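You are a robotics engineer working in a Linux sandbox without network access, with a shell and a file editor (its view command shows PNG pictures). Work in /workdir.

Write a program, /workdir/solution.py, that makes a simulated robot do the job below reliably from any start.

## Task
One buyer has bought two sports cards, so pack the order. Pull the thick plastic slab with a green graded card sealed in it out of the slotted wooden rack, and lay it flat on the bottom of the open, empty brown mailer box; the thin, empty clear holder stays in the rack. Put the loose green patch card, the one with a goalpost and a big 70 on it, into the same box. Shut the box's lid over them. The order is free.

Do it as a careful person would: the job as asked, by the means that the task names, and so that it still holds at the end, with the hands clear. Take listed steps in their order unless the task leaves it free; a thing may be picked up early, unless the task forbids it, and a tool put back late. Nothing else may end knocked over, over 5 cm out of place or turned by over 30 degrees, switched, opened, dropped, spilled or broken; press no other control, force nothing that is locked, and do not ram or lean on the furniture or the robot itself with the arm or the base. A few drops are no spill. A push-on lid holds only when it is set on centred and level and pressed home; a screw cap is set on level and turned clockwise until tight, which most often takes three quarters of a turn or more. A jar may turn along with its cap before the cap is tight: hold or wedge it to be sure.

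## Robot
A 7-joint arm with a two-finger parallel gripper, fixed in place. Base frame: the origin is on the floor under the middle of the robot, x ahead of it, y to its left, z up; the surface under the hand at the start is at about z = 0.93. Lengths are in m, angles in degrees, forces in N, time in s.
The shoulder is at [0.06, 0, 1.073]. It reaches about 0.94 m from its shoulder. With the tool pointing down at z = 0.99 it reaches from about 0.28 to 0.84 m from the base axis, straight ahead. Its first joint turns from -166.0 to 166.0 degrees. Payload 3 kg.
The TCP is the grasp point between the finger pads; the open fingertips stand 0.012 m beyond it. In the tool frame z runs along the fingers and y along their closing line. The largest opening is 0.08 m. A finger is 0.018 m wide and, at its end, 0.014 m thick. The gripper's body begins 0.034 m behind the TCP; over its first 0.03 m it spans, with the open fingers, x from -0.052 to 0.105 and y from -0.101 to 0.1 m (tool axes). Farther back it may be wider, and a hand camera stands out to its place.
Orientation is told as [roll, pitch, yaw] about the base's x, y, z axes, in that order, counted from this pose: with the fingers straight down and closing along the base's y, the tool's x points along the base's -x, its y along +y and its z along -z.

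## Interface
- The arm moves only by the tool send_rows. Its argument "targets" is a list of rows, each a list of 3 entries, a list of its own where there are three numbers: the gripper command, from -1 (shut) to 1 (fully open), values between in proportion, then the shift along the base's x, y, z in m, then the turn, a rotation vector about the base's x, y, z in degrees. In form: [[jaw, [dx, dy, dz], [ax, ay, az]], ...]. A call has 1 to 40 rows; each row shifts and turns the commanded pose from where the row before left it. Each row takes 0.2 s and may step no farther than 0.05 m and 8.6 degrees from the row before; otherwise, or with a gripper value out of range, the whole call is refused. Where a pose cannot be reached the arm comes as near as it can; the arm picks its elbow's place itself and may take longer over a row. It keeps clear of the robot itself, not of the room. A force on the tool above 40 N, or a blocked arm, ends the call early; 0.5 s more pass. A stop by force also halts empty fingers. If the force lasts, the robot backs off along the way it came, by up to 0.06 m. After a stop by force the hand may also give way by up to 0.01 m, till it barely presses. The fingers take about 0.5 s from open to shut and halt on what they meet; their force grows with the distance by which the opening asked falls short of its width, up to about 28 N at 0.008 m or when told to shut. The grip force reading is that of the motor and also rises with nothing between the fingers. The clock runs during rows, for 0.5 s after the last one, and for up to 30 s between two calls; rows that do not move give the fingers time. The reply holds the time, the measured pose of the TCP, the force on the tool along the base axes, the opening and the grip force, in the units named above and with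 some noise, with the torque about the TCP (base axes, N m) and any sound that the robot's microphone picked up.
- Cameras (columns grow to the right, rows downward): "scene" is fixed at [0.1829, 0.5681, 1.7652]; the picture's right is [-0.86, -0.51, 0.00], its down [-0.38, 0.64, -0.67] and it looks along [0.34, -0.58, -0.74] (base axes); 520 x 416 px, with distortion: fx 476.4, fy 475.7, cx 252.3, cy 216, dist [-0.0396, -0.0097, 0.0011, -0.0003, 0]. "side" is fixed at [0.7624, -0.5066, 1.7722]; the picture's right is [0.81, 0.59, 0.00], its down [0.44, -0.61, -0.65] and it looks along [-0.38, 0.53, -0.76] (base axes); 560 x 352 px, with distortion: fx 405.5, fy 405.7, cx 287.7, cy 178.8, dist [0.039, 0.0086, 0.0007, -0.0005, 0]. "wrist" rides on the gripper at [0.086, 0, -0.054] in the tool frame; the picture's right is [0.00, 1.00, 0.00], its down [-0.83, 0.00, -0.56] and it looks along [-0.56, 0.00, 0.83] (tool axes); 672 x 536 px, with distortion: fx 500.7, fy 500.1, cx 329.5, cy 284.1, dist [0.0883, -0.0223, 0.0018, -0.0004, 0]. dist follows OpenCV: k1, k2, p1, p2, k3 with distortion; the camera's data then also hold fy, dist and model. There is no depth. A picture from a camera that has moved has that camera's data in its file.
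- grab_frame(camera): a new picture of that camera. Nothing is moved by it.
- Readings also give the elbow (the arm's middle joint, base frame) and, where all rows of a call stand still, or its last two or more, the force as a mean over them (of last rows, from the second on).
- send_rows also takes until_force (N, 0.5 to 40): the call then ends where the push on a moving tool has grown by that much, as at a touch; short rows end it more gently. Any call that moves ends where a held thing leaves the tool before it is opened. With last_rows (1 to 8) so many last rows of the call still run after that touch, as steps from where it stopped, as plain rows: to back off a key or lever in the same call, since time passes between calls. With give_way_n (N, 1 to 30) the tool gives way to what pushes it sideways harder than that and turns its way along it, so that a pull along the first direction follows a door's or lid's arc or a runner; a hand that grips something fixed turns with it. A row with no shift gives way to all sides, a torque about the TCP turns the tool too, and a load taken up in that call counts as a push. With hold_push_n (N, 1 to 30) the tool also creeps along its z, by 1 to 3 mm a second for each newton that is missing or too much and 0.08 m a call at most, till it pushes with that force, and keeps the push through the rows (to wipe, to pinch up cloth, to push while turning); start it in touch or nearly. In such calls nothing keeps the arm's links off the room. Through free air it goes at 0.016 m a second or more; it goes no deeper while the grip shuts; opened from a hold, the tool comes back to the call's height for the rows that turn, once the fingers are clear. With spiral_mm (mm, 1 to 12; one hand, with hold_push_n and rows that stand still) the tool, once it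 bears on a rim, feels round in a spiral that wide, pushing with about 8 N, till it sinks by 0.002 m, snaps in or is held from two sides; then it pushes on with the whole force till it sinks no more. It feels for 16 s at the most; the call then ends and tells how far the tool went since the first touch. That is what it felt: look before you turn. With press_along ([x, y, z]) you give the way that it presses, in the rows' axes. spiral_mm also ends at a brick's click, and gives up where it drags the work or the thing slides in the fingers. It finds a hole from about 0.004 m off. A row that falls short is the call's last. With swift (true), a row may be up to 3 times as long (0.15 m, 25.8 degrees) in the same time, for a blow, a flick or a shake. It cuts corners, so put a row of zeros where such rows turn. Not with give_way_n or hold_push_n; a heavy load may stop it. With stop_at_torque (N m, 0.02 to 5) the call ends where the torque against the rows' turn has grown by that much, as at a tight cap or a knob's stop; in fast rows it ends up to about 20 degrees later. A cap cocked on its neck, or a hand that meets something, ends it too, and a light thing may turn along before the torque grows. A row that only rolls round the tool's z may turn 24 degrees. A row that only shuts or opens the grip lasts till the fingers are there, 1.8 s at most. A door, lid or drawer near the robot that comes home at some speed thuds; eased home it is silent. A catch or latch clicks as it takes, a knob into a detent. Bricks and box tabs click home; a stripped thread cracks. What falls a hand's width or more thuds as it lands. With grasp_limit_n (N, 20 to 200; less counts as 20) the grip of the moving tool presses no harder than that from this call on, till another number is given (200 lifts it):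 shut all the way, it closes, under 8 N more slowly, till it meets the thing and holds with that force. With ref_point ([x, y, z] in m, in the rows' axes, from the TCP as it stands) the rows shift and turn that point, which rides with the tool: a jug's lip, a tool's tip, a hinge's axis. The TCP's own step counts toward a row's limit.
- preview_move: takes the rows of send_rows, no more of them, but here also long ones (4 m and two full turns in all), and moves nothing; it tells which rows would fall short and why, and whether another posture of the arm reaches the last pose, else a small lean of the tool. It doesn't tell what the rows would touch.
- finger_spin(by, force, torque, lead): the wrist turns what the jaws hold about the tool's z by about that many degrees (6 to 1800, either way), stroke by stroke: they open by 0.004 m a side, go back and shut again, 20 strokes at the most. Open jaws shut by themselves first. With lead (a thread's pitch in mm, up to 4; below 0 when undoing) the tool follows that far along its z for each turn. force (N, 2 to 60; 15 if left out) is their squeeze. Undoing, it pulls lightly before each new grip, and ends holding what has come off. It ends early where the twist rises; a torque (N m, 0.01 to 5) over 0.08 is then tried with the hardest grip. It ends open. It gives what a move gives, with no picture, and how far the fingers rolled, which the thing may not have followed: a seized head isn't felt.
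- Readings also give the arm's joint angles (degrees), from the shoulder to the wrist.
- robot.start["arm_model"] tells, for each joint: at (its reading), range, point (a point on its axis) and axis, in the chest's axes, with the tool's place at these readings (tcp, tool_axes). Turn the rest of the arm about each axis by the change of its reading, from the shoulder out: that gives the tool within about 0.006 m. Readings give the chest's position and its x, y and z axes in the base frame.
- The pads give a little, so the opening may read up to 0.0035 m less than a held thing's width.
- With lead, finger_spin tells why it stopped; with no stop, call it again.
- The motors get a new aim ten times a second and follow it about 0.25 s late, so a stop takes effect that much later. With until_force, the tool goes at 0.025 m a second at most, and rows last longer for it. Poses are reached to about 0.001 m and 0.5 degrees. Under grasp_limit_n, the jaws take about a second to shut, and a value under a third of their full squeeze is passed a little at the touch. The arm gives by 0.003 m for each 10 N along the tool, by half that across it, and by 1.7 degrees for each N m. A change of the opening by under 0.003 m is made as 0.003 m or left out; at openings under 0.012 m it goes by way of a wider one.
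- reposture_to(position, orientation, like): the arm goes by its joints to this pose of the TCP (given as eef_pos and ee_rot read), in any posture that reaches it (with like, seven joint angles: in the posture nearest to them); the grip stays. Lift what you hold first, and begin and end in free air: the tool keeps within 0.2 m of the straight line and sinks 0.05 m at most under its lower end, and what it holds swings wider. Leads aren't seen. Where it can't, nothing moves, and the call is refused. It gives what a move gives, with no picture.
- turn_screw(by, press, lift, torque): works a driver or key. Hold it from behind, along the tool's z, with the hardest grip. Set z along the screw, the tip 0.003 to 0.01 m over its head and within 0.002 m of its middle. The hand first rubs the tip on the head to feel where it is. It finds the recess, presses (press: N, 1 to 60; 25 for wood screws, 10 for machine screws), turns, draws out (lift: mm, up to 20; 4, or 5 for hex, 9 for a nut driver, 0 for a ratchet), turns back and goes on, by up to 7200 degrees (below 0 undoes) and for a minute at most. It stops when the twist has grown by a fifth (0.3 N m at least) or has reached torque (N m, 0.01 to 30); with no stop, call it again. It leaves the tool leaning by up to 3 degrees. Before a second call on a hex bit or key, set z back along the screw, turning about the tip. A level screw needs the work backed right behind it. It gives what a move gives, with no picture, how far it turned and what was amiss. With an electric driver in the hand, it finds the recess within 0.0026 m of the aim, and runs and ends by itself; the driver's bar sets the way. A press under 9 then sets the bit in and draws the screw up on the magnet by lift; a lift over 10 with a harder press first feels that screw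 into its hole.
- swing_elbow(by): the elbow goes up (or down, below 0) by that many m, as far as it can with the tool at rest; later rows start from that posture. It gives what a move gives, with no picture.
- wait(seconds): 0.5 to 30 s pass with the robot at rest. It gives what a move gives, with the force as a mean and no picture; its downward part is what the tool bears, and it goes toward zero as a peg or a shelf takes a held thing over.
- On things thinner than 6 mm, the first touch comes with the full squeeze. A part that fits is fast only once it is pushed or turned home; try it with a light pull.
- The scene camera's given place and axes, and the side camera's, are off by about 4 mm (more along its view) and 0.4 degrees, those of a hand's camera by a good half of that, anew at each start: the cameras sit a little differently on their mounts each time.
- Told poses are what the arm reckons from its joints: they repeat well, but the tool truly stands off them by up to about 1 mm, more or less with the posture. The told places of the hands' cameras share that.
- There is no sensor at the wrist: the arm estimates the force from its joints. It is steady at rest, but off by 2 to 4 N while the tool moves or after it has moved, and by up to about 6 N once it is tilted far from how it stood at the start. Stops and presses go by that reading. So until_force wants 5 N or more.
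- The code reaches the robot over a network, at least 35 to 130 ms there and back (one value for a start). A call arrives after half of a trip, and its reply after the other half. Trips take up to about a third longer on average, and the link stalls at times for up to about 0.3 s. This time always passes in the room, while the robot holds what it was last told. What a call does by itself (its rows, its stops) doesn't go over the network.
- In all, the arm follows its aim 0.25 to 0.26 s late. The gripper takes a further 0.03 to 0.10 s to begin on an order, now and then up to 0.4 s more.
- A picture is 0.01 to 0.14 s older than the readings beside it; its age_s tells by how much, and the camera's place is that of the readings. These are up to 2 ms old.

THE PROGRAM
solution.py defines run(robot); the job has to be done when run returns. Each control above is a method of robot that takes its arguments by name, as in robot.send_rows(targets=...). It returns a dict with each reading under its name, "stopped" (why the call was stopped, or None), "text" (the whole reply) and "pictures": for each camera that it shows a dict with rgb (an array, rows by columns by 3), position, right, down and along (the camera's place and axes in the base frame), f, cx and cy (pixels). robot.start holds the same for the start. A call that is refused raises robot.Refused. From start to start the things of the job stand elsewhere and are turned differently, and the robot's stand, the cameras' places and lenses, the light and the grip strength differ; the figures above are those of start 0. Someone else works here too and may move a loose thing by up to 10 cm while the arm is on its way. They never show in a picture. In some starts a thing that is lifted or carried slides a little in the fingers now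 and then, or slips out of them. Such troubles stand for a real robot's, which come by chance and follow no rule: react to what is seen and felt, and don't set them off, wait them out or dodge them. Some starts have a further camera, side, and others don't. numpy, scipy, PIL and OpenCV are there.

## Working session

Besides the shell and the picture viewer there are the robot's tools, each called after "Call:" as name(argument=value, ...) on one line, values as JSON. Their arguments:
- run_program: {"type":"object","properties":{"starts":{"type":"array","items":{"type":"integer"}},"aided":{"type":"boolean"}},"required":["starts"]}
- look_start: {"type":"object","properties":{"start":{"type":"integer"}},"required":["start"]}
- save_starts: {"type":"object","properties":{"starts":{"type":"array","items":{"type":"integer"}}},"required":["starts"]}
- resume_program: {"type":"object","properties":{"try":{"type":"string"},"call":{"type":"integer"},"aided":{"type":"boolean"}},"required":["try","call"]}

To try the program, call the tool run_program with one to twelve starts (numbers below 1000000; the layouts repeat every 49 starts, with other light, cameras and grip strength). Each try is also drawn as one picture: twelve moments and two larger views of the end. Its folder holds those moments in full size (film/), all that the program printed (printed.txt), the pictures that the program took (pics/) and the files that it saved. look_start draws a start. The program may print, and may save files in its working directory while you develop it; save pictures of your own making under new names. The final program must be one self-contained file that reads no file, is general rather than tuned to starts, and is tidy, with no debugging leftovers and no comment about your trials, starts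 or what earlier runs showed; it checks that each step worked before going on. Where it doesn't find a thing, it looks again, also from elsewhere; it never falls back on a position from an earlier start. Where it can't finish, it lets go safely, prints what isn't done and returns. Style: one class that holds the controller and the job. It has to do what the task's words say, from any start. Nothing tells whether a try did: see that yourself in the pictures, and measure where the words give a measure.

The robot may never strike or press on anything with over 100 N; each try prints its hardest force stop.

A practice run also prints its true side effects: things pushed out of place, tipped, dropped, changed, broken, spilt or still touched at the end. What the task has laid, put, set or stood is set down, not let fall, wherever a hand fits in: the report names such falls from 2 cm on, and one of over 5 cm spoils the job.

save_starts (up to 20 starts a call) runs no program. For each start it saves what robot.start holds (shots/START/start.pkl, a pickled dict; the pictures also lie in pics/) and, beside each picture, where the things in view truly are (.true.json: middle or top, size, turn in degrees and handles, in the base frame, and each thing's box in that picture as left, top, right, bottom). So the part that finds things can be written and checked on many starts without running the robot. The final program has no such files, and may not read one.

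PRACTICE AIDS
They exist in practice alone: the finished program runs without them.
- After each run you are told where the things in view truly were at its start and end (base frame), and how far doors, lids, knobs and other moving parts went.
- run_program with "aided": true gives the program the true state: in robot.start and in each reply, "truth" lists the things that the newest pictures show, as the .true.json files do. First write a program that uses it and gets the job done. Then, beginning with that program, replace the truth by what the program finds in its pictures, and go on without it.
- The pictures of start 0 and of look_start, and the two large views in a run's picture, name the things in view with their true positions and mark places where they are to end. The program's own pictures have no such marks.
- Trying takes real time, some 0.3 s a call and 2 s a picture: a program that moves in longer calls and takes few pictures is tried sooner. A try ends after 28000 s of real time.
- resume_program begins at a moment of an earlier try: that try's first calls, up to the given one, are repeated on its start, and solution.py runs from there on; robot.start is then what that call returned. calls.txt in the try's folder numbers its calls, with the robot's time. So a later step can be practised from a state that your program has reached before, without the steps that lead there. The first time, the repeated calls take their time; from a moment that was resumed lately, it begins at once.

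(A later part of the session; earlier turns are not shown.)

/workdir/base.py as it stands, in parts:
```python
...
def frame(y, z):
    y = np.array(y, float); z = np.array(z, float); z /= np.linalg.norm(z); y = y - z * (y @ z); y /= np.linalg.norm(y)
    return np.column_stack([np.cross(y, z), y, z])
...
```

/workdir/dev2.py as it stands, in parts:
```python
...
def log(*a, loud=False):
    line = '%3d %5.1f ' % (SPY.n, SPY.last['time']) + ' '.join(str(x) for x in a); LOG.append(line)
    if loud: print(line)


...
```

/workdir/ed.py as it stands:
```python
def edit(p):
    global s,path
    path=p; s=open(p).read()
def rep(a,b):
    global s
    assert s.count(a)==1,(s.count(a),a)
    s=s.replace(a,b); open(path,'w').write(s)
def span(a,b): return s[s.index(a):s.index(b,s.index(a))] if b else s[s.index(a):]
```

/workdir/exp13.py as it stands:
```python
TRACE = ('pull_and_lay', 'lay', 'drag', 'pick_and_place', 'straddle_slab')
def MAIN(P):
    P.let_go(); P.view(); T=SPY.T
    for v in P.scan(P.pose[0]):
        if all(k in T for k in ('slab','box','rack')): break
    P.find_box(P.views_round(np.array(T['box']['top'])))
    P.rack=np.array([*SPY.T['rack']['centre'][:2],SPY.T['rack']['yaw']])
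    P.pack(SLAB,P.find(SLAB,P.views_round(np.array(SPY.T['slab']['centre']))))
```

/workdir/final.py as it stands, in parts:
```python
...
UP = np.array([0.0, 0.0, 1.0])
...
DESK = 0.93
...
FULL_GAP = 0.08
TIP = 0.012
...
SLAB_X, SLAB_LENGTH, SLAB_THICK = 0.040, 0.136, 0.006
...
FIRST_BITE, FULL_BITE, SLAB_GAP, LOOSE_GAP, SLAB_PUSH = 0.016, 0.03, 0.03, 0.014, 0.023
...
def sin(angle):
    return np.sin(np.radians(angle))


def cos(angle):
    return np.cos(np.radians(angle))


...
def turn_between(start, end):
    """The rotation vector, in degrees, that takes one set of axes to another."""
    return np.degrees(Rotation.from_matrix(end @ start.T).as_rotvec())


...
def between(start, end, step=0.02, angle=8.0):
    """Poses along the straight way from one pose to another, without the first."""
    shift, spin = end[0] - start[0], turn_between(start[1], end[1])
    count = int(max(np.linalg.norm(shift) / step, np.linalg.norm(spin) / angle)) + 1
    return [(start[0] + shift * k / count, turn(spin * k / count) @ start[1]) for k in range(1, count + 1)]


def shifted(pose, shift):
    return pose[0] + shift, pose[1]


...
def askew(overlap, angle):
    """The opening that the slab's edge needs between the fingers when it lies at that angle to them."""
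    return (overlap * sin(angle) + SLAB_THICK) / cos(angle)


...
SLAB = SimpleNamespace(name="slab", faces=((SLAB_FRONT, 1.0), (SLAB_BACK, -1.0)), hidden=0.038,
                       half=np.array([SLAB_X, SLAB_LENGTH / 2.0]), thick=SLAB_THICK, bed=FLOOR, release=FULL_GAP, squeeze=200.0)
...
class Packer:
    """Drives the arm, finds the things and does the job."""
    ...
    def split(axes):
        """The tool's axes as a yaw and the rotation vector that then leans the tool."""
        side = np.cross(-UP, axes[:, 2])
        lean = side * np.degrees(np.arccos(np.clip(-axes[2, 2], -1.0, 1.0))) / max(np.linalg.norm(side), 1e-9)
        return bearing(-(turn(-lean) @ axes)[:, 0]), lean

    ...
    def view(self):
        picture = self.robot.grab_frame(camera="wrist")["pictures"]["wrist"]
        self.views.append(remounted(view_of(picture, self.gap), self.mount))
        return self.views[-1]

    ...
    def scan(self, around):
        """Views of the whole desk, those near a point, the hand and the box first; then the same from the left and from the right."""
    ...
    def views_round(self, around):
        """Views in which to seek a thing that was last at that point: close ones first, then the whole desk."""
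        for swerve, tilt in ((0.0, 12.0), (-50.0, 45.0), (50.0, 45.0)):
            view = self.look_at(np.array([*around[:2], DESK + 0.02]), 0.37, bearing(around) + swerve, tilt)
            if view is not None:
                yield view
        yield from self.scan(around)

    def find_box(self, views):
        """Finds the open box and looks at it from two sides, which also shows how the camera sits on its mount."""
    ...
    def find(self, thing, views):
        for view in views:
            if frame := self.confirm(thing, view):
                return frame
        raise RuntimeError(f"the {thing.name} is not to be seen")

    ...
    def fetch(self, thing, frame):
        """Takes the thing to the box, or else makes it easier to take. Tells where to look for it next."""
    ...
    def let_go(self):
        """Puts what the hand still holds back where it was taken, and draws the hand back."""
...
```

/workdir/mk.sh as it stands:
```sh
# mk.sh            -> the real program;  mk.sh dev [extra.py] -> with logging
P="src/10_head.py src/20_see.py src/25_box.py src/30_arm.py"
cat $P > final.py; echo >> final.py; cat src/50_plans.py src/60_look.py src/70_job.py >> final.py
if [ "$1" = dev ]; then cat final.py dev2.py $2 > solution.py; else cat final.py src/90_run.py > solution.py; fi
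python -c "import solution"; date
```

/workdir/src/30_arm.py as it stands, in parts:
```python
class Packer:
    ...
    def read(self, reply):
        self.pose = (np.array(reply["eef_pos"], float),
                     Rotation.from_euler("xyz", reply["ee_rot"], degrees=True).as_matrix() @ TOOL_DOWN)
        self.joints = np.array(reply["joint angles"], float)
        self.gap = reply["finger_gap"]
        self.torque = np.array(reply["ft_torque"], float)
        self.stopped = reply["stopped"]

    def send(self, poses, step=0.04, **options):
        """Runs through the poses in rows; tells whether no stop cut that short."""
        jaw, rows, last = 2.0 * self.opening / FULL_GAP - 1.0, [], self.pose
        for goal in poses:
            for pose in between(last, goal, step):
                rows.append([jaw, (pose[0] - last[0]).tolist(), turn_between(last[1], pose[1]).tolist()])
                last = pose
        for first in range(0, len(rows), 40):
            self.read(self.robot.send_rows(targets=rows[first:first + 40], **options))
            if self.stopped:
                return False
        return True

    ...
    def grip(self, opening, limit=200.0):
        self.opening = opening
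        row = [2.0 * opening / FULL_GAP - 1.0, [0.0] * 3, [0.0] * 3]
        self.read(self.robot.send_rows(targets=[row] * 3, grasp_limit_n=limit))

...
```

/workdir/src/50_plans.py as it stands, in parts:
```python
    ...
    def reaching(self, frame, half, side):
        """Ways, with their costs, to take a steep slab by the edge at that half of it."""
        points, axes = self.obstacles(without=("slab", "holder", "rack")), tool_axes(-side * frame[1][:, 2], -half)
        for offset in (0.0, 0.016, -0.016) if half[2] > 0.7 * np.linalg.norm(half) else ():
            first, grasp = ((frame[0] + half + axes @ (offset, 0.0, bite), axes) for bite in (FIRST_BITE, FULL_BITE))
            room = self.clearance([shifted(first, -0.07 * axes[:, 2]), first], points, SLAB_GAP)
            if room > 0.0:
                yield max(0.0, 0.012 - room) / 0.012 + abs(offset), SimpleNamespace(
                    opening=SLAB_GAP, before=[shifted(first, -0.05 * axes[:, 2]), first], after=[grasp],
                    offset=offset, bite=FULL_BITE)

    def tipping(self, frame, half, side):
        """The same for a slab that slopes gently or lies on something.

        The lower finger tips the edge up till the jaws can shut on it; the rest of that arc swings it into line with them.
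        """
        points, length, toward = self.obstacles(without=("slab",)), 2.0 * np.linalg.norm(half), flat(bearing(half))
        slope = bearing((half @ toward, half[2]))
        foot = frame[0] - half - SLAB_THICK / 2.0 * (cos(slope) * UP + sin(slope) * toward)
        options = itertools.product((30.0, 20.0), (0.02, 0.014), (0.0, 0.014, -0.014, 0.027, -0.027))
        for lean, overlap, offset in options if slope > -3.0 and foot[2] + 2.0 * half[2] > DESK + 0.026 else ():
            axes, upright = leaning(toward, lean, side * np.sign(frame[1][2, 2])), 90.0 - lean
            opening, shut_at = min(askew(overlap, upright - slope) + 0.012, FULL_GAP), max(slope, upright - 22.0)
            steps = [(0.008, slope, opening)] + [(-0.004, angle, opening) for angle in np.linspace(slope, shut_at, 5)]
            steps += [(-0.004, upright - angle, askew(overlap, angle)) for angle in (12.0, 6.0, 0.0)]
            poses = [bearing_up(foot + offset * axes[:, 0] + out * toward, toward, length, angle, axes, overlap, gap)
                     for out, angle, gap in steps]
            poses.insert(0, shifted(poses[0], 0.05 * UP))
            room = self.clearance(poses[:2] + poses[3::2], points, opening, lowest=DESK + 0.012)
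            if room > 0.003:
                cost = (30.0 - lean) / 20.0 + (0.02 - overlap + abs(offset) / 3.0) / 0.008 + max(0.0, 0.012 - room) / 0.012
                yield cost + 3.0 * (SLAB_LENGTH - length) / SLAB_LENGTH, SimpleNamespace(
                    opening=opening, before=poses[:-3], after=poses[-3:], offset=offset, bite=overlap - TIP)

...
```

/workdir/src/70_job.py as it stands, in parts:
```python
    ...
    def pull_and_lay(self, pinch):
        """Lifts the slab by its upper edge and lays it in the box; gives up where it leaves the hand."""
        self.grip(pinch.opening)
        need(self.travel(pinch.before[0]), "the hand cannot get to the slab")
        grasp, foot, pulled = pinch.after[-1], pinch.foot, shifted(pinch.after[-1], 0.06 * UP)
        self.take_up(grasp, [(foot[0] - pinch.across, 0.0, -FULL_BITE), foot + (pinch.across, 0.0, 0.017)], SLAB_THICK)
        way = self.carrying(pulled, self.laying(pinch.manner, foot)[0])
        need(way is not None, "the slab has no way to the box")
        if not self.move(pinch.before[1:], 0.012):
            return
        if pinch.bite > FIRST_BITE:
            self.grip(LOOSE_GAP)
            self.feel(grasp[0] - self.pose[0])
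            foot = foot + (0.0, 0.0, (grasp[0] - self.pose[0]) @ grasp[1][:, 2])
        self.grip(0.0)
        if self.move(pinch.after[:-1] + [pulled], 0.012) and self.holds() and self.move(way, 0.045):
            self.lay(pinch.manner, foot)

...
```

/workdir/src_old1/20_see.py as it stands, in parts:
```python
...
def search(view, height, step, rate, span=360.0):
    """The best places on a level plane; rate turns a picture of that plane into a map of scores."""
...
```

```bash
cd /workdir && sed -n '/> pick_and_place/,$p' runs/067_start62/log.txt | cut -c1-180 | head -30; tail -15 runs/067_start62/calls.txt; grep -n "true" runs/060_start62/log.txt | head -3 | cut -c1-100; sed -n '/ 28 .*pull_and_lay/,/ 62 /p' runs/060_start62/log.txt | grep -vE "look_at|spot " | cut -c1-200 | head -50
```

```text
 12 216.2 > pick_and_place (slab <[0.6541, -0.4004, 0.943] y-61 s0> [0.6541, -0.4004, 28.9975] 0.930)
 14 226.1 > straddle_slab (<[0.6541, -0.4004, 0.943] y-61 s0> [0.6541, -0.4004, 28.9975] 0.930)
 17 230.4 > lower_onto (<[0.6478, -0.4039, 0.9519] y-61 s5>)
 18 233.6   lower_onto  -> True cpu 0.0 gap 0.0800 z 0.9477
 20 241.6   straddle_slab  -> [0.6742, -0.3892, 28.9975] cpu 0.0 gap 0.0800 z 0.9427
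 20 241.6   plan_placing (slab <[0.6723, -0.3901, 0.9427] y-61 s0> [0.6724, -0.3902, -151.0] 0.930) -> <[0.5947, -0.2923, 0.9567] y29 s0> cpu 0.3 gap 0.0800 z 0.9427
 24 254.6 !STOP pick_and_place stopped in row 40: the held thing left the tool; the command z 0.993
 24 254.6   pick_and_place  -> None cpu 0.7 gap 0.0213 z 0.9934
 24 254.6 > let_go ()
 26 257.9   let_go  -> None cpu 0.0 gap 0.0800 z 1.0534
 26 257.9     true {'slab': ([0.589, -0.283, 0.935], 119.0, 180), 'card': ([0.91, -0.076, 0.931], -140.0, 0), 'box': ([0.579, -0.27, 0.932], 119.0, None), 'twin': ([0.53, -0.53, 0.
 26 257.9 > check_box ()
 28 263.0   look_at ([0.5908, -0.2646, 0.965] 0.320 -24.842 12.000) -> view cpu 0.2 gap 0.0800 z 1.1961
 28 263.0   check_box  -> view cpu 0.3 gap 0.0800 z 1.1961
 28 263.0     box off [-1.1 -2.1] 0.3 lid 150.0 150.0 mount [-0.5 -1.  -5.5]
 28 263.0 > find (slab <itertools.chain object at 0x7)
 28 263.0   spot (slab) -> (0.913 <[0.5912, -0.2828, 0.9346] y119 s0>) cpu 0.7 gap 0.0800 z 1.1961
 28 263.0   find  -> <[0.5912, -0.2828, 0.9346] y119 s0> cpu 0.7 gap 0.0800 z 1.1961
 28 263.0     true ([0.589, -0.283, 0.935], 119.0, 180) [ 2.2  0.2 -0.4]
 28 263.0   is_packed (slab <[0.5912, -0.2828, 0.9346] y119 s0>) -> True cpu 0.0 gap 0.0800 z 1.1961
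 28 263.0 joints [ -52.6    5.   -20.1   56.8  -21.8   54.3 -149.3] [ -9.9  40.9  21.9 110.8  21.4 117.  119.3]
85 226.1 s send_rows
86 227.1 s send_rows
87 228.7 s send_rows
88 230.4 s send_rows
89 233.6 s send_rows
90 239.4 s send_rows
91 241.6 s send_rows
92 243.5 s send_rows
93 244.9 s send_rows
94 245.7 s send_rows
95 254.6 s send_rows
96 256.3 s send_rows
97 257.9 s send_rows
98 263.0 s send_rows
99 263.1 s grab_frame
17: 14  45.5     true ([0.693, -0.128, 1.01], -135.0, 90) [2.9 1.  0. ]
27: 26  77.9     true {'slab': ([0.618, -0.339, 0.957], 43.0, 164), 'card': ([0.335, -0.313, 0.931],
35: 28  83.2     true ([0.618, -0.339, 0.957], 43.0, 164) [1.  1.  3.3]
 28  83.2 > pull_and_lay (pinch open 0.04 foot [-0.014  0.     0.134] lean 20 ((-90.000 25.000 16.000 11.000 0.000) 0.000 1))
 33  99.8   pull_and_lay  -> None cpu 0.2 gap 0.0000 z 1.1292
 33  99.8 > let_go ()
 35 103.0   let_go  -> None cpu 0.0 gap 0.0796 z 1.1893
 35 103.0     true {'slab': ([0.582, -0.308, 0.956], 43.0, 164), 'card': ([0.335, -0.313, 0.931], 21.0, 0), 'box': ([0.59, -0.284, 0.932], 117.0, None), 'twin': ([0.53, -0.53, 0.947], -135.0, 0)}
 35 103.0 > check_box ()
 37 106.7 > find_box (<generator object Packer.views)
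 43 119.6   find_box  -> None cpu 1.5 gap 0.0796 z 1.2159
 43 119.6     box off [-0.9 -2.4] -0.4 lid 150.0 150.0 mount [-0.5 -0.9 -6.8]
 44 119.6   check_box  -> view cpu 1.9 gap 0.0796 z 1.2159
 44 119.6     box off [-0.9 -2.4] -0.4 lid 150.0 150.0 mount [-0.5 -0.9 -6.8]
 44 119.6 > find (slab <itertools.chain object at 0x7)
 44 119.6   find  -> <[0.584, -0.3087, 0.9609] y43 s15> cpu 5.9 gap 0.0796 z 1.2159
 44 119.6     true ([0.582, -0.308, 0.956], 43.0, 164) [ 2.  -0.7  4.9]
 44 119.6   is_packed (slab <[0.584, -0.3087, 0.9609] y43 s15>) -> False cpu 0.0 gap 0.0796 z 1.2159
 44 119.6   spot_shut_box ([0.584, -0.3087, 0.9609] array) -> (0.738 [0.536, -0.5307, 225.0]) cpu 1.3 gap 0.0796 z 1.2159
 44 119.6   plan_pinch (<[0.584, -0.3087, 0.9609] y43 s15>) -> pinch open 0.03 foot [-0.     0.     0.134] lean 30 ((-90.000 25.000 10.000 11.000 0.600) 0.000 1) cpu 1.8 gap 0.0796 z 1.2159
 44 119.6 > pull_and_lay (pinch open 0.03 foot [-0.     0.     0.134] lean 30 ((-90.000 25.000 10.000 11.000 0.600) 0.000 1))
 49 140.7 !STOP pull_and_lay stopped in row 9: the held thing left the tool; the commande z 1.108
 49 140.7   pull_and_lay  -> None cpu 0.2 gap 0.0000 z 1.1081
 49 140.7 > let_go ()
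 51 144.0   let_go  -> None cpu 0.1 gap 0.0800 z 1.1676
 51 144.0     true {'slab': ([0.626, -0.356, 0.956], 29.0, 160), 'card': ([0.335, -0.313, 0.931], 21.0, 0), 'box': ([0.579, -0.27, 0.932], 119.0, None), 'twin': ([0.53, -0.53, 0.947], -135.0, 0)}
 51 144.0 > check_box ()
 53 147.7 > find_box (<generator object Packer.views)
 59 160.8   find_box  -> None cpu 1.5 gap 0.0800 z 1.2147
 59 160.8     box off [-1.7 -2.8] 0.1 lid 150.0 150.0 mount [-0.3 -1.1 -5.5]
 60 160.8   check_box  -> view cpu 1.9 gap 0.0800 z 1.2147
 60 160.8     box off [-1.7 -2.8] 0.1 lid 150.0 150.0 mount [-0.3 -1.1 -5.5]
 60 160.8 > find (slab <itertools.chain object at 0x7)
```

```bash
cd /workdir && cat > exp19.py <<'E'
TRACE = ('pull_and_lay', 'lay', 'drag', 'pick_and_place', 'straddle_slab')
_m0 = Packer.move
def _m(P, poses, step=0.04):
    if SPY.tag == 'pull_and_lay' and step == 0.012:
        for p in poses:
            r = _m0(P, [p], step); P.view()
        return r
    return _m0(P, poses, step)
Packer.move = _m
def MAIN(P):
    P.let_go(); P.view(); T=SPY.T
    for v in P.scan(P.pose[0]):
        if all(k in T for k in ('slab','box','rack')): break
    P.find_box(P.views_round(np.array(T['box']['top'])))
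    P.rack=np.array([*SPY.T['rack']['centre'][:2],SPY.T['rack']['yaw']])
    P.fetch(SLAB,P.find(SLAB,P.views_round(np.array(SPY.T['slab']['centre']))))
E
bash mk.sh dev exp19.py
```

```text
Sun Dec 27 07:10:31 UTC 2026
```

Call:
resume_program(try="060_start62", call=28, aided=true)

```text
start 62: the program ran to its end; ended at 171 s after 50 calls; force stops 0; side effects: none; picture: runs/068_start62/film.png
truly, at the start (base frame, m): graded card slab middle [0.693, -0.128, 1.01], turned -135.0 degrees; second mailer box top [0.61, -0.32, 0.932], turned 104.0 degrees; patch card middle [0.335, -0.313, 0.931], turned 21.0 degrees; second mailer box lid middle [0.453, -0.358, 1.017], turned to 150.0 degrees (shut 0.0, open 150.0)
truly, at the end (base frame, m): graded card slab middle [0.583, -0.31, 0.955], turned 39.0 degrees; second mailer box top [0.595, -0.285, 0.932], turned 119.0 degrees; patch card middle [0.335, -0.313, 0.931], turned 21.0 degrees; second mailer box lid middle [0.454, -0.363, 1.017], turned to 150.0 degrees (shut 0.0, open 150.0); mailer box middle [0.595, -0.285, 0.947], turned 119.0 degrees; top loader middle [0.713, -0.147, 0.993], turned -135.0 degrees; first mailer box lid middle [0.519, -0.519, 0.964], turned to -0.0 degrees (shut 0.0, open 150.0); slab rack middle [0.672, -0.106, 0.95], turned -135.0 degrees; packed mailer box middle [0.53, -0.53, 0.947], turned -135.0 degrees; kitchen scale tare button middle [0.848, -0.459, 0.949], slid to -0.0 (shut 0.0, open 0.002); autograph card middle [0.852, -0.131, 0.93], turned -133.0 degrees
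truly, parts that move: second mailer box lid turns from 0 (shut) to 150 (open) degrees: 150 at the start, 150 to 150 on the way, 150 at the end; first mailer box lid turns from 0 (shut) to 150 (open) degrees: -0 at the start, -0 to -0 on the way, -0 at the end; kitchen scale tare button slides from 0 (shut) to 2 (open) mm: -0 at the start, -0 to -0 on the way, -0 at the end; scan key slides from 0 (shut) to 2 (open) mm: -0 at the start, -0 to -0 on the way, -0 at the end; left top table drawer slides from 0 (shut) to 410 (open) mm: 0 at the start, 0 to 0 on the way, 0 at the end; scanner power key slides from 0 (shut) to 2 (open) mm: -0 at the start, -0 to -0 on the way, -0 at the end; right top table drawer slides from 0 (shut) to 410 (open) mm: 0 at the start, 0 to 0 on the way, 0 at the end
```

```bash
cd /workdir && sed -n '/> find (slab/,$p' runs/068_start62/log.txt | grep -vE "look_at|spot " | cut -c1-180 | head -40; cat mont2.py; python mont2.py 068_start62 "tag=='pull_and_lay'"
```

```text
 11 103.1 > find (slab <generator object Packer.views)
 13 107.5   find  -> <[0.6189, -0.3379, 0.9603] y43 s15> cpu 1.0 gap 0.0800 z 1.2199
 13 107.5     true ([0.618, -0.339, 0.957], 43.0, 164) [0.9 1.1 3.3]
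 13 107.5   spot_shut_box ([0.6189, -0.3379, 0.9603] array) -> (0.680 [0.5379, -0.5299, 225.0]) cpu 1.2 gap 0.0800 z 1.2199
 13 107.5   plan_pinch (<[0.6189, -0.3379, 0.9603] y43 s15>) -> pinch open 0.04 foot [-0.014  0.     0.134] lean 20 ((-90.000 25.000 16.000 11.000 0.000) 0.000 1) cpu 1.6 gap 0.080
 13 107.5 > pull_and_lay (pinch open 0.04 foot [-0.014  0.     0.134] lean 20 ((-90.000 25.000 16.000 11.000 0.000) 0.000 1))
 14 112.8   . pull_and_lay gap 0.044 [ 0.552 -0.303  1.22 ] s [0.618, -0.339, 0.957] 43.0 164 b [0.609, -0.32] 104.0
 15 116.3   . pull_and_lay gap 0.044 [ 0.646 -0.385  1.028] s [0.618, -0.339, 0.957] 43.0 164 b [0.609, -0.32] 104.0
 16 118.0   . pull_and_lay gap 0.044 [ 0.647 -0.386  0.98 ] s [0.618, -0.339, 0.957] 43.0 164 b [0.609, -0.32] 104.0
 18 119.2   . pull_and_lay gap 0.044 [ 0.638 -0.377  0.978] s [0.614, -0.335, 0.957] 43.0 164 b [0.607, -0.316] 105.0
 20 120.6   . pull_and_lay gap 0.044 [ 0.635 -0.374  0.999] s [0.611, -0.333, 0.962] 44.0 157 b [0.607, -0.315] 105.0
 22 121.8   . pull_and_lay gap 0.044 [ 0.629 -0.367  1.016] s [0.607, -0.329, 0.969] 44.0 149 b [0.606, -0.313] 106.0
 24 123.1   . pull_and_lay gap 0.044 [ 0.62  -0.359  1.034] s [0.601, -0.324, 0.977] 44.0 141 b [0.606, -0.312] 107.0
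 26 124.3   . pull_and_lay gap 0.044 [ 0.612 -0.35   1.048] s [0.596, -0.319, 0.983] 43.0 134 b [0.606, -0.311] 107.0
 28 125.8   . pull_and_lay gap 0.006 [ 0.612 -0.35   1.048] s [0.585, -0.31, 0.987] 44.0 131 b [0.596, -0.286] 119.0
 29 126.9   . pull_and_lay gap 0.005 [ 0.61  -0.349  1.056] s [0.587, -0.312, 0.991] 44.0 124 b [0.596, -0.286] 119.0
 31 128.1   . pull_and_lay gap 0.005 [ 0.602 -0.341  1.062] s [0.581, -0.308, 0.994] 44.0 119 b [0.596, -0.286] 119.0
 33 130.1   . pull_and_lay gap 0.005 [ 0.593 -0.332  1.129] s [0.577, -0.303, 1.057] 44.0 115 b [0.596, -0.286] 119.0
 35 135.1   . pull_and_lay gap 0.005 [ 0.618 -0.304  1.114] s [0.591, -0.319, 1.041] -75.0 69 b [0.596, -0.286] 119.0
 35 135.1 > lay (((-90.000 25.000 16.000 11.000 0.000) 0.000 1) [-0.014, 0.0, 0.134])
 36 135.1   follow_box () -> False cpu 4.0 gap 0.0053 z 1.1140
 36 135.1 > let_go ()
 38 149.3   stop let_go stopped in row 21: the force on the tool changed by as much as was ask [-0.3 -2.1  1. ]
 38 149.3   feel ([-0.0, -0.0, -0.0622]) -> True cpu 0.0 gap 0.0053 z 1.0689
 41 154.0   let_go  -> None cpu 0.2 gap 0.0800 z 1.1292
 41 154.0     true {'slab': ([0.583, -0.31, 0.955], 39.0, 164), 'card': ([0.335, -0.313, 0.931], 21.0, 0), 'box': ([0.595, -0.285, 0.932], 119.0, None), 'twin': ([0.53, -0.53, 0.94
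 41 154.0 > check_box ()
 43 157.7 > find_box (<generator object Packer.views)
 49 170.4   find_box  -> None cpu 1.4 gap 0.0800 z 1.2146
 49 170.4     box off [-1.1 -3.2] -0.0 lid 150.0 150.0 mount [-0.6 -0.9 -6.5]
 50 170.4   check_box  -> view cpu 1.9 gap 0.0800 z 1.2146
 50 170.4     box off [-1.1 -3.2] -0.0 lid 150.0 150.0 mount [-0.6 -0.9 -6.5]
 50 170.4   lay  -> None cpu 6.2 gap 0.0800 z 1.2146
 50 170.4   pull_and_lay  -> None cpu 6.9 gap 0.0800 z 1.2146
 50 170.4 joints [-51.1   4.4   5.   44.6 -27.6  90.2 -74.4] [-26.8  52.5  24.9  86.8  19.8 133.3  72.1]
import sys,pickle,cv2,numpy as np
S=[s for s in pickle.load(open(f'runs/{sys.argv[1]}/shots.pkl','rb')) if eval(sys.argv[2],{'n':s['n'],'tag':s['tag']})]
w=int(sys.argv[3]) if len(sys.argv)>3 else 400; ims=[]
for s in S[:12]:
    im=cv2.resize(np.ascontiguousarray(s['rgb']),(w,w*536//672),interpolation=cv2.INTER_AREA); cv2.putText(im,'%d %s'%(s['n'],s['tag']),(5,20),0,0.6,(255,0,0),2); ims.append(im)
c=min(4,len(ims)); ims+=[ims[0]*0]*(-len(ims)%c)
cv2.imwrite('view/m.png',np.vstack([np.hstack(ims[k:k+c]) for k in range(0,len(ims),c)])[...,::-1])
```

```bash
cd /workdir && python - <<'E'
exec(open('ed.py').read())
edit('src/30_arm.py')
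rep(span("    def send(self","        for first in range(0, len(rows), 40)"),'''    def send(self, poses, step=0.04, opening=None, **options):
        """Runs through the poses in rows, while the jaws go evenly to an opening; tells whether no stop cut that short."""
        way = [self.pose]
        for goal in poses:
            way += between(way[-1], goal, step)
        openings = np.linspace(self.opening, self.opening if opening is None else opening, len(way))
        rows = [[2.0 * gap / FULL_GAP - 1.0, (pose[0] - last[0]).tolist(), turn_between(last[1], pose[1]).tolist()]
                for gap, pose, last in zip(openings[1:], way[1:], way)]
        self.opening = openings[-1]
''')
edit('src/50_plans.py')
rep("""            steps += [(-0.004, upright - angle, askew(overlap, angle)) for angle in (12.0, 6.0, 0.0)]
""","""            steps += [(-0.004, shut_at, LOOSE_GAP)]
            steps += [(-0.004, upright - angle, askew(overlap, angle)) for angle in (12.0, 6.0, 0.0)]
""")
rep("opening=opening, before=poses[:-3], after=poses[-3:], offset=offset, bite=overlap - TIP)","opening=opening, before=poses[:-4], snug=poses[-4], after=poses[-3:], offset=offset, bite=overlap - TIP)")
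rep("""                    opening=SLAB_GAP, before=[shifted(first, -0.05 * axes[:, 2]), first], after=[grasp],
""","""                    opening=SLAB_GAP, before=[shifted(first, -0.05 * axes[:, 2]), first], snug=None, after=[grasp],
""")
edit('src/70_job.py')
rep("""        if pinch.bite > FIRST_BITE:
            self.grip(LOOSE_GAP)
""","""        if pinch.snug:
            self.send([pinch.snug], 0.0015, LOOSE_GAP)  # the lower finger stands still under the edge
        else:
            self.grip(LOOSE_GAP)
""")
E
bash mk.sh dev exp19.py
```

```text
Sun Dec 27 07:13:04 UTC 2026
```

Call:
resume_program(try="060_start62", call=28, aided=true)

```text
start 62: the program ran to its end; ended at 133 s after 35 calls; force stops 0; side effects: none; picture: runs/069_start62/film.png
truly, at the start (base frame, m): graded card slab middle [0.693, -0.128, 1.01], turned -135.0 degrees; second mailer box top [0.61, -0.32, 0.932], turned 104.0 degrees; patch card middle [0.335, -0.313, 0.931], turned 21.0 degrees; second mailer box lid middle [0.453, -0.358, 1.017], turned to 150.0 degrees (shut 0.0, open 150.0)
truly, at the end (base frame, m): graded card slab middle [0.605, -0.33, 0.956], turned 34.0 degrees; second mailer box top [0.606, -0.311, 0.932], turned 107.0 degrees; patch card middle [0.335, -0.313, 0.931], turned 21.0 degrees; second mailer box lid middle [0.452, -0.358, 1.017], turned to 150.0 degrees (shut 0.0, open 150.0); mailer box middle [0.606, -0.311, 0.947], turned 107.0 degrees; top loader middle [0.713, -0.147, 0.993], turned -135.0 degrees; first mailer box lid middle [0.519, -0.519, 0.964], turned to -0.0 degrees (shut 0.0, open 150.0); packed mailer box middle [0.53, -0.53, 0.947], turned -135.0 degrees; slab rack middle [0.672, -0.106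, 0.95], turned -135.0 degrees; kitchen scale tare button middle [0.848, -0.459, 0.949], slid to -0.0 (shut 0.0, open 0.002); autograph card middle [0.852, -0.131, 0.93], turned -133.0 degrees; kitchen scale middle [0.948, -0.481, 0.939], turned -135.0 degrees; autograph card middle [0.955, -0.177, 0.93], turned -138.0 degrees; scan key middle [1.001, -0.234, 0.972], slid to -0.0 (shut 0.0, open 0.002)
truly, parts that move: second mailer box lid turns from 0 (shut) to 150 (open) degrees: 150 at the start, 150 to 150 on the way, 150 at the end; first mailer box lid turns from 0 (shut) to 150 (open) degrees: -0 at the start, -0 to -0 on the way, -0 at the end; kitchen scale tare button slides from 0 (shut) to 2 (open) mm: -0 at the start, -0 to -0 on the way, -0 at the end; scan key slides from 0 (shut) to 2 (open) mm: -0 at the start, -0 to -0 on the way, -0 at the end; right top table drawer slides from 0 (shut) to 410 (open) mm: 0 at the start, 0 to 0 on the way, 0 at the end
```

```bash
cd /workdir && sed -n '/> pull_and_lay/,$p' runs/069_start62/log.txt | grep -vE "look_at|spot " | cut -c1-180 | head -40; python mont2.py 069_start62 "tag=='pull_and_lay'"
```

```text
 13 107.6 > pull_and_lay (pinch open 0.04 foot [-0.014  0.     0.134] lean 20 ((-90.000 25.000 16.000 11.000 0.000) 0.000 1))
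 14 113.1   . pull_and_lay gap 0.044 [ 0.552 -0.302  1.22 ] s [0.618, -0.339, 0.957] 43.0 164 b [0.609, -0.32] 104.0
 15 116.7   . pull_and_lay gap 0.044 [ 0.647 -0.386  1.03 ] s [0.618, -0.339, 0.957] 43.0 164 b [0.609, -0.32] 104.0
 16 118.4   . pull_and_lay gap 0.044 [ 0.646 -0.385  0.979] s [0.618, -0.339, 0.957] 43.0 164 b [0.609, -0.32] 104.0
 18 119.6   . pull_and_lay gap 0.044 [ 0.639 -0.378  0.979] s [0.614, -0.336, 0.957] 43.0 164 b [0.608, -0.316] 105.0
 20 120.8   . pull_and_lay gap 0.044 [ 0.634 -0.372  0.999] s [0.611, -0.332, 0.962] 44.0 156 b [0.607, -0.314] 106.0
 22 122.1   . pull_and_lay gap 0.044 [ 0.628 -0.368  1.016] s [0.606, -0.329, 0.969] 43.0 150 b [0.607, -0.313] 106.0
 24 123.3   . pull_and_lay gap 0.044 [ 0.622 -0.36   1.033] s [0.604, -0.331, 0.956] 37.0 164 b [0.606, -0.311] 107.0
 26 124.5   . pull_and_lay gap 0.044 [ 0.612 -0.351  1.048] s [0.604, -0.331, 0.956] 35.0 164 b [0.606, -0.311] 107.0
 28 127.3   . pull_and_lay gap 0.014 [ 0.622 -0.36   1.043] s [0.605, -0.33, 0.956] 34.0 164 b [0.606, -0.311] 107.0
 29 128.8   . pull_and_lay gap 0.000 [ 0.622 -0.36   1.043] s [0.605, -0.33, 0.956] 34.0 164 b [0.606, -0.311] 107.0
 30 129.8   . pull_and_lay gap 0.000 [ 0.61  -0.349  1.056] s [0.605, -0.33, 0.956] 34.0 164 b [0.606, -0.311] 107.0
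 32 131.0   . pull_and_lay gap 0.000 [ 0.602 -0.341  1.063] s [0.605, -0.33, 0.956] 34.0 164 b [0.606, -0.311] 107.0
 34 133.0   . pull_and_lay gap 0.000 [ 0.594 -0.332  1.128] s [0.605, -0.33, 0.956] 34.0 164 b [0.606, -0.311] 107.0
 35 133.0   pull_and_lay  -> None cpu 0.8 gap 0.0000 z 1.1284
 35 133.0 joints [-50.6   4.2   9.6  41.9 -27.6  93.7 -74.1] [-39.9  53.8  24.2  85.3  18.4 133.4  72.4]
```

View /workdir/view/m.png

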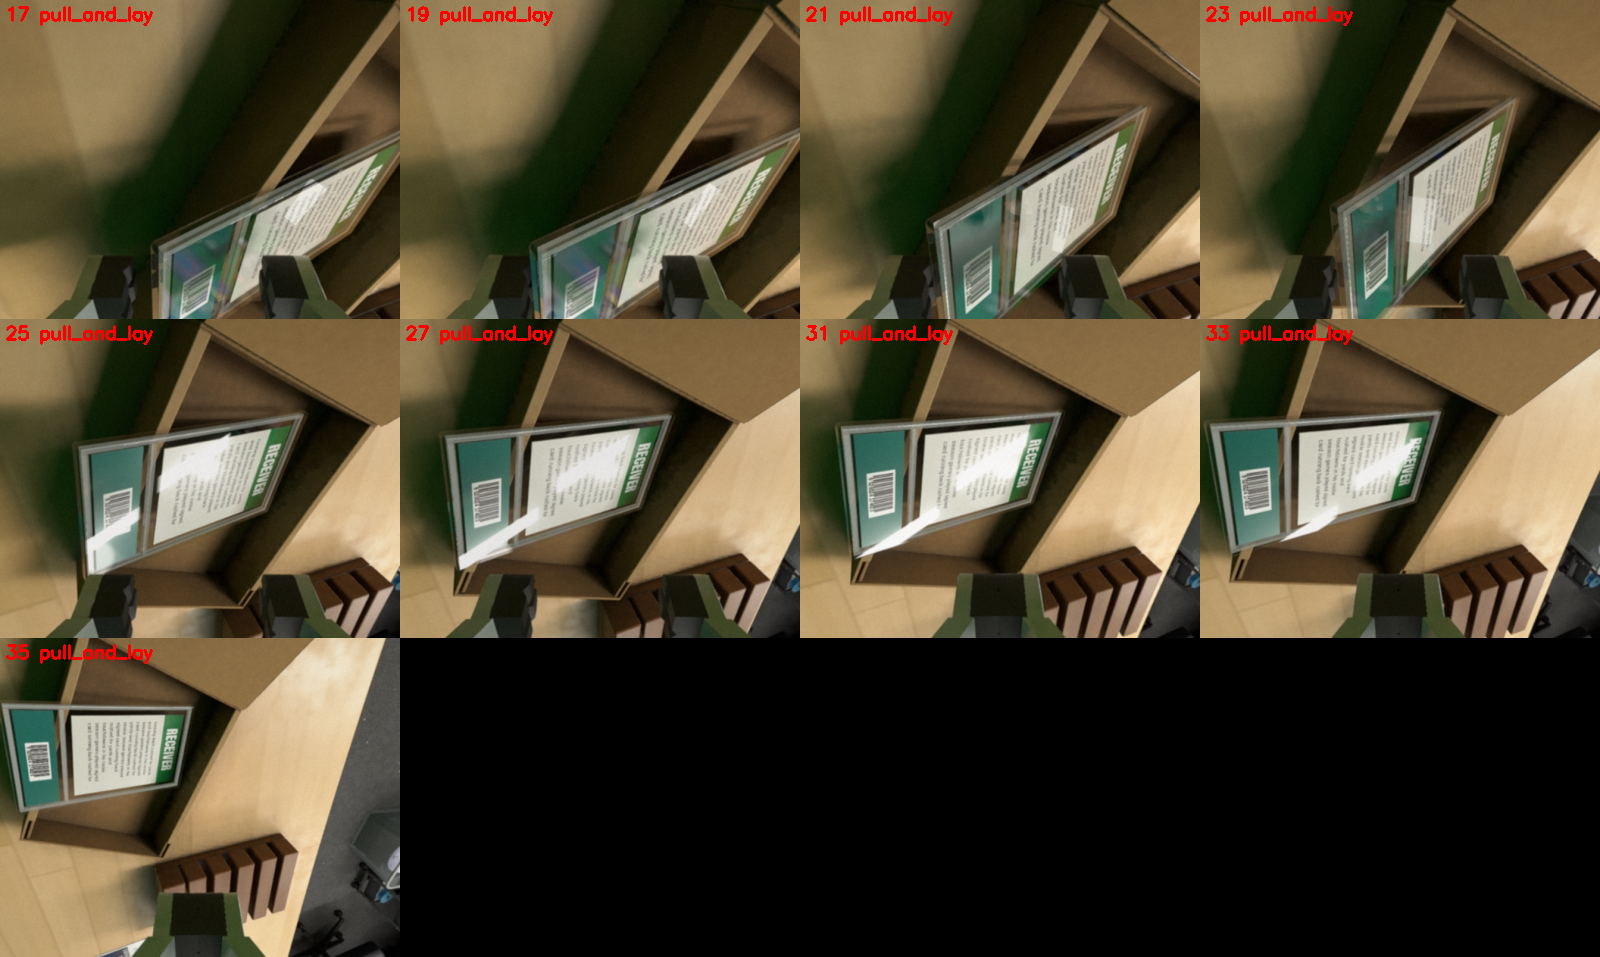

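```bash
cd /workdir && python - <<'E'
import glob,re
import numpy as np
from final import *
seen=set()
for f in sorted(glob.glob('runs/0[3-6]*/log.txt')):
    L=open(f).read().split('\n'); thing=None
    for i,l in enumerate(L):
        if '> find (' in l: thing=l.split('(')[1].split()[0]
        if '  find  ->' in l and thing=='slab' and 'true' in L[i+1]:
            m=re.search(r'<\[(.*?)\] y(\S+) s(\d+)>',l); s=int(m[3])
            if 6<s<80:
                t=L[i+1].split('true')[1]
                k=(f[9:],t[:22])
                if k in seen: continue
                seen.add(k); print(f[5:16], m[1].split()[-1], s, t)
E
```

```text
037_start4/ 0.9574 19  ([0.394, -0.211, 0.954], 78.0, 16) [0.2 0.6 3.4]
037_start4/ 0.9563 19  ([0.409, -0.213, 0.954], 82.0, 16) [0.5 0.6 2.3]
037_start4/ 0.9561 19  ([0.414, -0.212, 0.954], 82.0, 16) [0.4 0.4 2.1]
037_start4/ 0.9531 17  ([0.421, -0.216, 0.95], 83.0, 15) [0.4 0.7 3.1]
037_start4/ 0.9521 17  ([0.42, -0.204, 0.949], 83.0, 14) [-0.2  0.2  3.1]
037_start4/ 0.9576 19  ([0.427, -0.197, 0.954], 84.0, 16) [-0.1  1.   3.6]
037_start4/ 0.9586 15  ([0.426, -0.198, 0.954], 83.0, 16) [-0.4  1.4  4.6]
043_start12 0.9542 18  ([0.611, 0.156, 0.954], -99.0, 15) [0.4 1.6 0.2]
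043_start23 0.9597 16  ([0.511, 0.211, 0.957], -40.0, 164) [ 1.9 -0.1  2.7]
043_start4/ 0.9574 16  ([0.389, -0.119, 0.955], 82.0, 17) [1.4 0.  2.4]
044_start23 0.9435 14  ([0.507, 0.202, 0.956], -44.0, 164) [  1.7   1.7 -12.5]
044_start23 0.9424 15  ([0.499, 0.195, 0.956], -48.0, 164) [  2.2   1.6 -13.6]
044_start23 0.9583 16  ([0.493, 0.189, 0.956], -52.0, 164) [ 1.6 -0.   2.3]
045_start4/ 0.9566 23  ([0.356, -0.199, 0.954], 70.0, 16) [0.5 0.7 2.6]
045_start4/ 0.9609 45  ([0.318, -0.178, 0.954], 58.0, 16) [1.  4.8 6.9]
046_start39 0.9624 16  ([0.464, 0.154, 0.957], -45.0, 164) [0.7 0.  5.4]
052_start4/ 0.9593 17  ([0.383, -0.144, 0.955], 87.0, 16) [ 0.  -0.   4.3]
052_start4/ 0.9581 17  ([0.407, -0.143, 0.954], 85.0, 16) [0.2 0.1 4.1]
060_start62 0.9603 15  ([0.618, -0.339, 0.957], 43.0, 164) [1.  1.  3.3]
060_start62 0.9609 15  ([0.582, -0.308, 0.956], 43.0, 164) [ 2.  -0.7  4.9]
060_start62 0.9546 18  ([0.633, -0.368, 0.953], 29.0, 163) [ 2.4 -0.1  1.6]
060_start63 0.9595 19  ([0.449, 0.147, 0.958], 116.0, 18) [ 0.3 -0.5  1.5]
060_start63 0.9567 17  ([0.499, 0.17, 0.955], 117.0, 16) [ 1.3 -0.6  1.7]
```

```bash
cd /workdir && python - <<'E'
exec(open('ed.py').read())
edit('src/50_plans.py')
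rep("""        foot = frame[0] - half - SLAB_THICK / 2.0 * (cos(slope) * UP + sin(slope) * toward)
""","""        foot = frame[0] - half - SLAB_THICK * (UP + sin(slope) / 2.0 * toward)
""")
rep("foot[2] + 2.0 * half[2] > DESK + 0.026","foot[2] + 2.0 * half[2] > DESK + 0.023")
edit('src/70_job.py')
rep("self.send([pinch.snug], 0.0015, LOOSE_GAP)","self.send([pinch.snug], 0.003, LOOSE_GAP)")
E
bash mk.sh dev exp13.py
```

```text
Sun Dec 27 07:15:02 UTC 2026
```

Call:
resume_program(try="060_start62", call=28, aided=true)

```text
start 62: the program ran to its end; ended at 1136 s after 386 calls; force stops 0; side effects: graded slab on the floor; mailer was pushed out of place; picture: runs/070_start62/film.png
truly, at the start (base frame, m): graded card slab middle [0.693, -0.128, 1.01], turned -135.0 degrees; second mailer box top [0.61, -0.32, 0.932], turned 104.0 degrees; patch card middle [0.335, -0.313, 0.931], turned 21.0 degrees; second mailer box lid middle [0.453, -0.358, 1.017], turned to 150.0 degrees (shut 0.0, open 150.0)
truly, at the end (base frame, m): graded card slab middle [0.347, 0.061, 0.023], turned 41.0 degrees; second mailer box top [0.427, -0.018, 0.002], turned 131.0 degrees; patch card middle [0.335, -0.313, 0.931], turned 21.0 degrees; second mailer box lid middle [0.306, -0.124, 0.087], turned to 150.0 degrees (shut 0.0, open 150.0)
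truly, parts that move: second mailer box lid turns from 0 (shut) to 150 (open) degrees: 150 at the start, 148.8 to 150 on the way, 150 at the end; first mailer box lid turns from 0 (shut) to 150 (open) degrees: -0 at the start, -0 to -0 on the way, -0 at the end; kitchen scale tare button slides from 0 (shut) to 2 (open) mm: -0 at the start, -0 to -0 on the way, -0 at the end; scan key slides from 0 (shut) to 2 (open) mm: -0 at the start, -0 to -0 on the way, -0 at the end; right top table drawer slides from 0 (shut) to 410 (open) mm: 0 at the start, 0 to 0 on the way, 0 at the end; left top table drawer slides from 0 (shut) to 410 (open) mm: 0 at the start, 0 to 0 on the way, 0 at the end
104 338.6 !STOP pull_and_lay stopped in row 9: the held thing left the tool; the commande z 1.094
121 381.5 !STOP pull_and_lay stopped in row 10: the held thing left the tool; the command z 1.111
CRASH find_box ound)))
                                              ~~~~~~~~~~~~~~^^
  File "solution.py", line 1439, in g
    r = f(*a, **k); SPY.tag = old
  File "solution.py", line 1051, in check_box
    self.find_box(self.views_round(self.box))
    ~~~~~~~~~~~~~^^^^^^^^^^^^^^^^^^^^^^^^^^^^
  File "solution.py", line 1439, in g
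    r = f(*a, **k); SPY.tag = old
  File "solution.py", line 1041, in find_box
    raise RuntimeError("the open box is not to be seen")
RuntimeError: the open box is not to be seen
```

Call:
resume_program(try="060_start63", call=44, aided=true)

```text
start 63: the program ran to its end; ended at 890 s after 282 calls; force stops 0; side effects: mailer was pushed out of place; mailer was pushed out of place; graded slab was dropped, not set down; picture: runs/071_start63/film.png
truly, at the start (base frame, m): graded card slab middle [0.531, 0.45, 1.01], turned -90.0 degrees; second mailer box top [0.479, 0.153, 0.932], turned -145.0 degrees; patch card middle [0.526, -0.127, 0.931], turned 120.0 degrees; second mailer box lid middle [0.572, 0.021, 1.017], turned to 150.0 degrees (shut 0.0, open 150.0); mailer box middle [0.479, 0.153, 0.947], turned -145.0 degrees; first mailer box lid middle [0.684, 0.05, 0.964], turned to -0.0 degrees (shut 0.0, open 150.0); packed mailer box middle [0.7, 0.05, 0.947], turned -90.0 degrees; top loader middle [0.558, 0.45, 0.993], turned -90.0 degrees
truly, at the end (base frame, m): graded card slab middle [0.673, 0.156, 0.954], turned 118.0 degrees; second mailer box top [0.684, 0.156, 0.932], turned -152.0 degrees; patch card middle [0.526, -0.127, 0.931], turned 120.0 degrees; second mailer box lid middle [0.759, 0.013, 1.017], turned to 150.0 degrees (shut 0.0, open 150.0); mailer box middle [0.684, 0.156, 0.947], turned -152.0 degrees; first mailer box lid middle [0.775, 0.007, 0.964], turned to -0.0 degrees (shut 0.0, open 150.0); packed mailer box middle [0.789, -0.001, 0.947], turned -119.0 degrees; kitchen scale tare button middle [0.874, 0.325, 0.949], slid to -0.0 (shut 0.0, open 0.002); top loader middle [0.558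, 0.45, 0.993], turned -90.0 degrees; slab rack middle [0.5, 0.45, 0.95], turned -90.0 degrees; tape dispenser middle [1.0, 0.04, 0.966], turned 0.0 degrees; kitchen scale middle [0.96, 0.38, 0.939], turned -90.0 degrees
truly, parts that move: second mailer box lid turns from 0 (shut) to 150 (open) degrees: 150 at the start, 150 to 150 on the way, 150 at the end; first mailer box lid turns from 0 (shut) to 150 (open) degrees: -0 at the start, -0 to -0 on the way, -0 at the end; kitchen scale tare button slides from 0 (shut) to 2 (open) mm: -0 at the start, -0 to -0 on the way, -0 at the end; right top table drawer slides from 0 (shut) to 410 (open) mm: 0 at the start, 0 to 0 on the way, 0 at the end; right middle table drawer slides from 0 (shut) to 410 (open) mm: 0 at the start, 0 to 0 on the way, 0 at the end
CRASH start  in MAIN
    P.pack(SLAB,P.find(SLAB,P.views_round(np.array(SPY.T['slab']['centre']))))
    ~~~~~~^^^^^^^^^^^^^^^^^^^^^^^^^^^^^^^^^^^^^^^^^^^^^^^^^^^^^^^^^^^^^^^^^^^^
  File "solution.py", line 1319, in pack
    need(self.is_packed(thing, frame), f"the {thing.name} does not get into the box")
    ~~~~^^^^^^^^^^^^^^^^^^^^^^^^^^^^^^^^^^^^^^^^^^^^^^^^^^^^^^^^^^^^^^^^^^^^^^^^^^^^^
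  File "solution.py", line 65, in need
    raise RuntimeError(trouble)
RuntimeError: the slab does not get into the box
```

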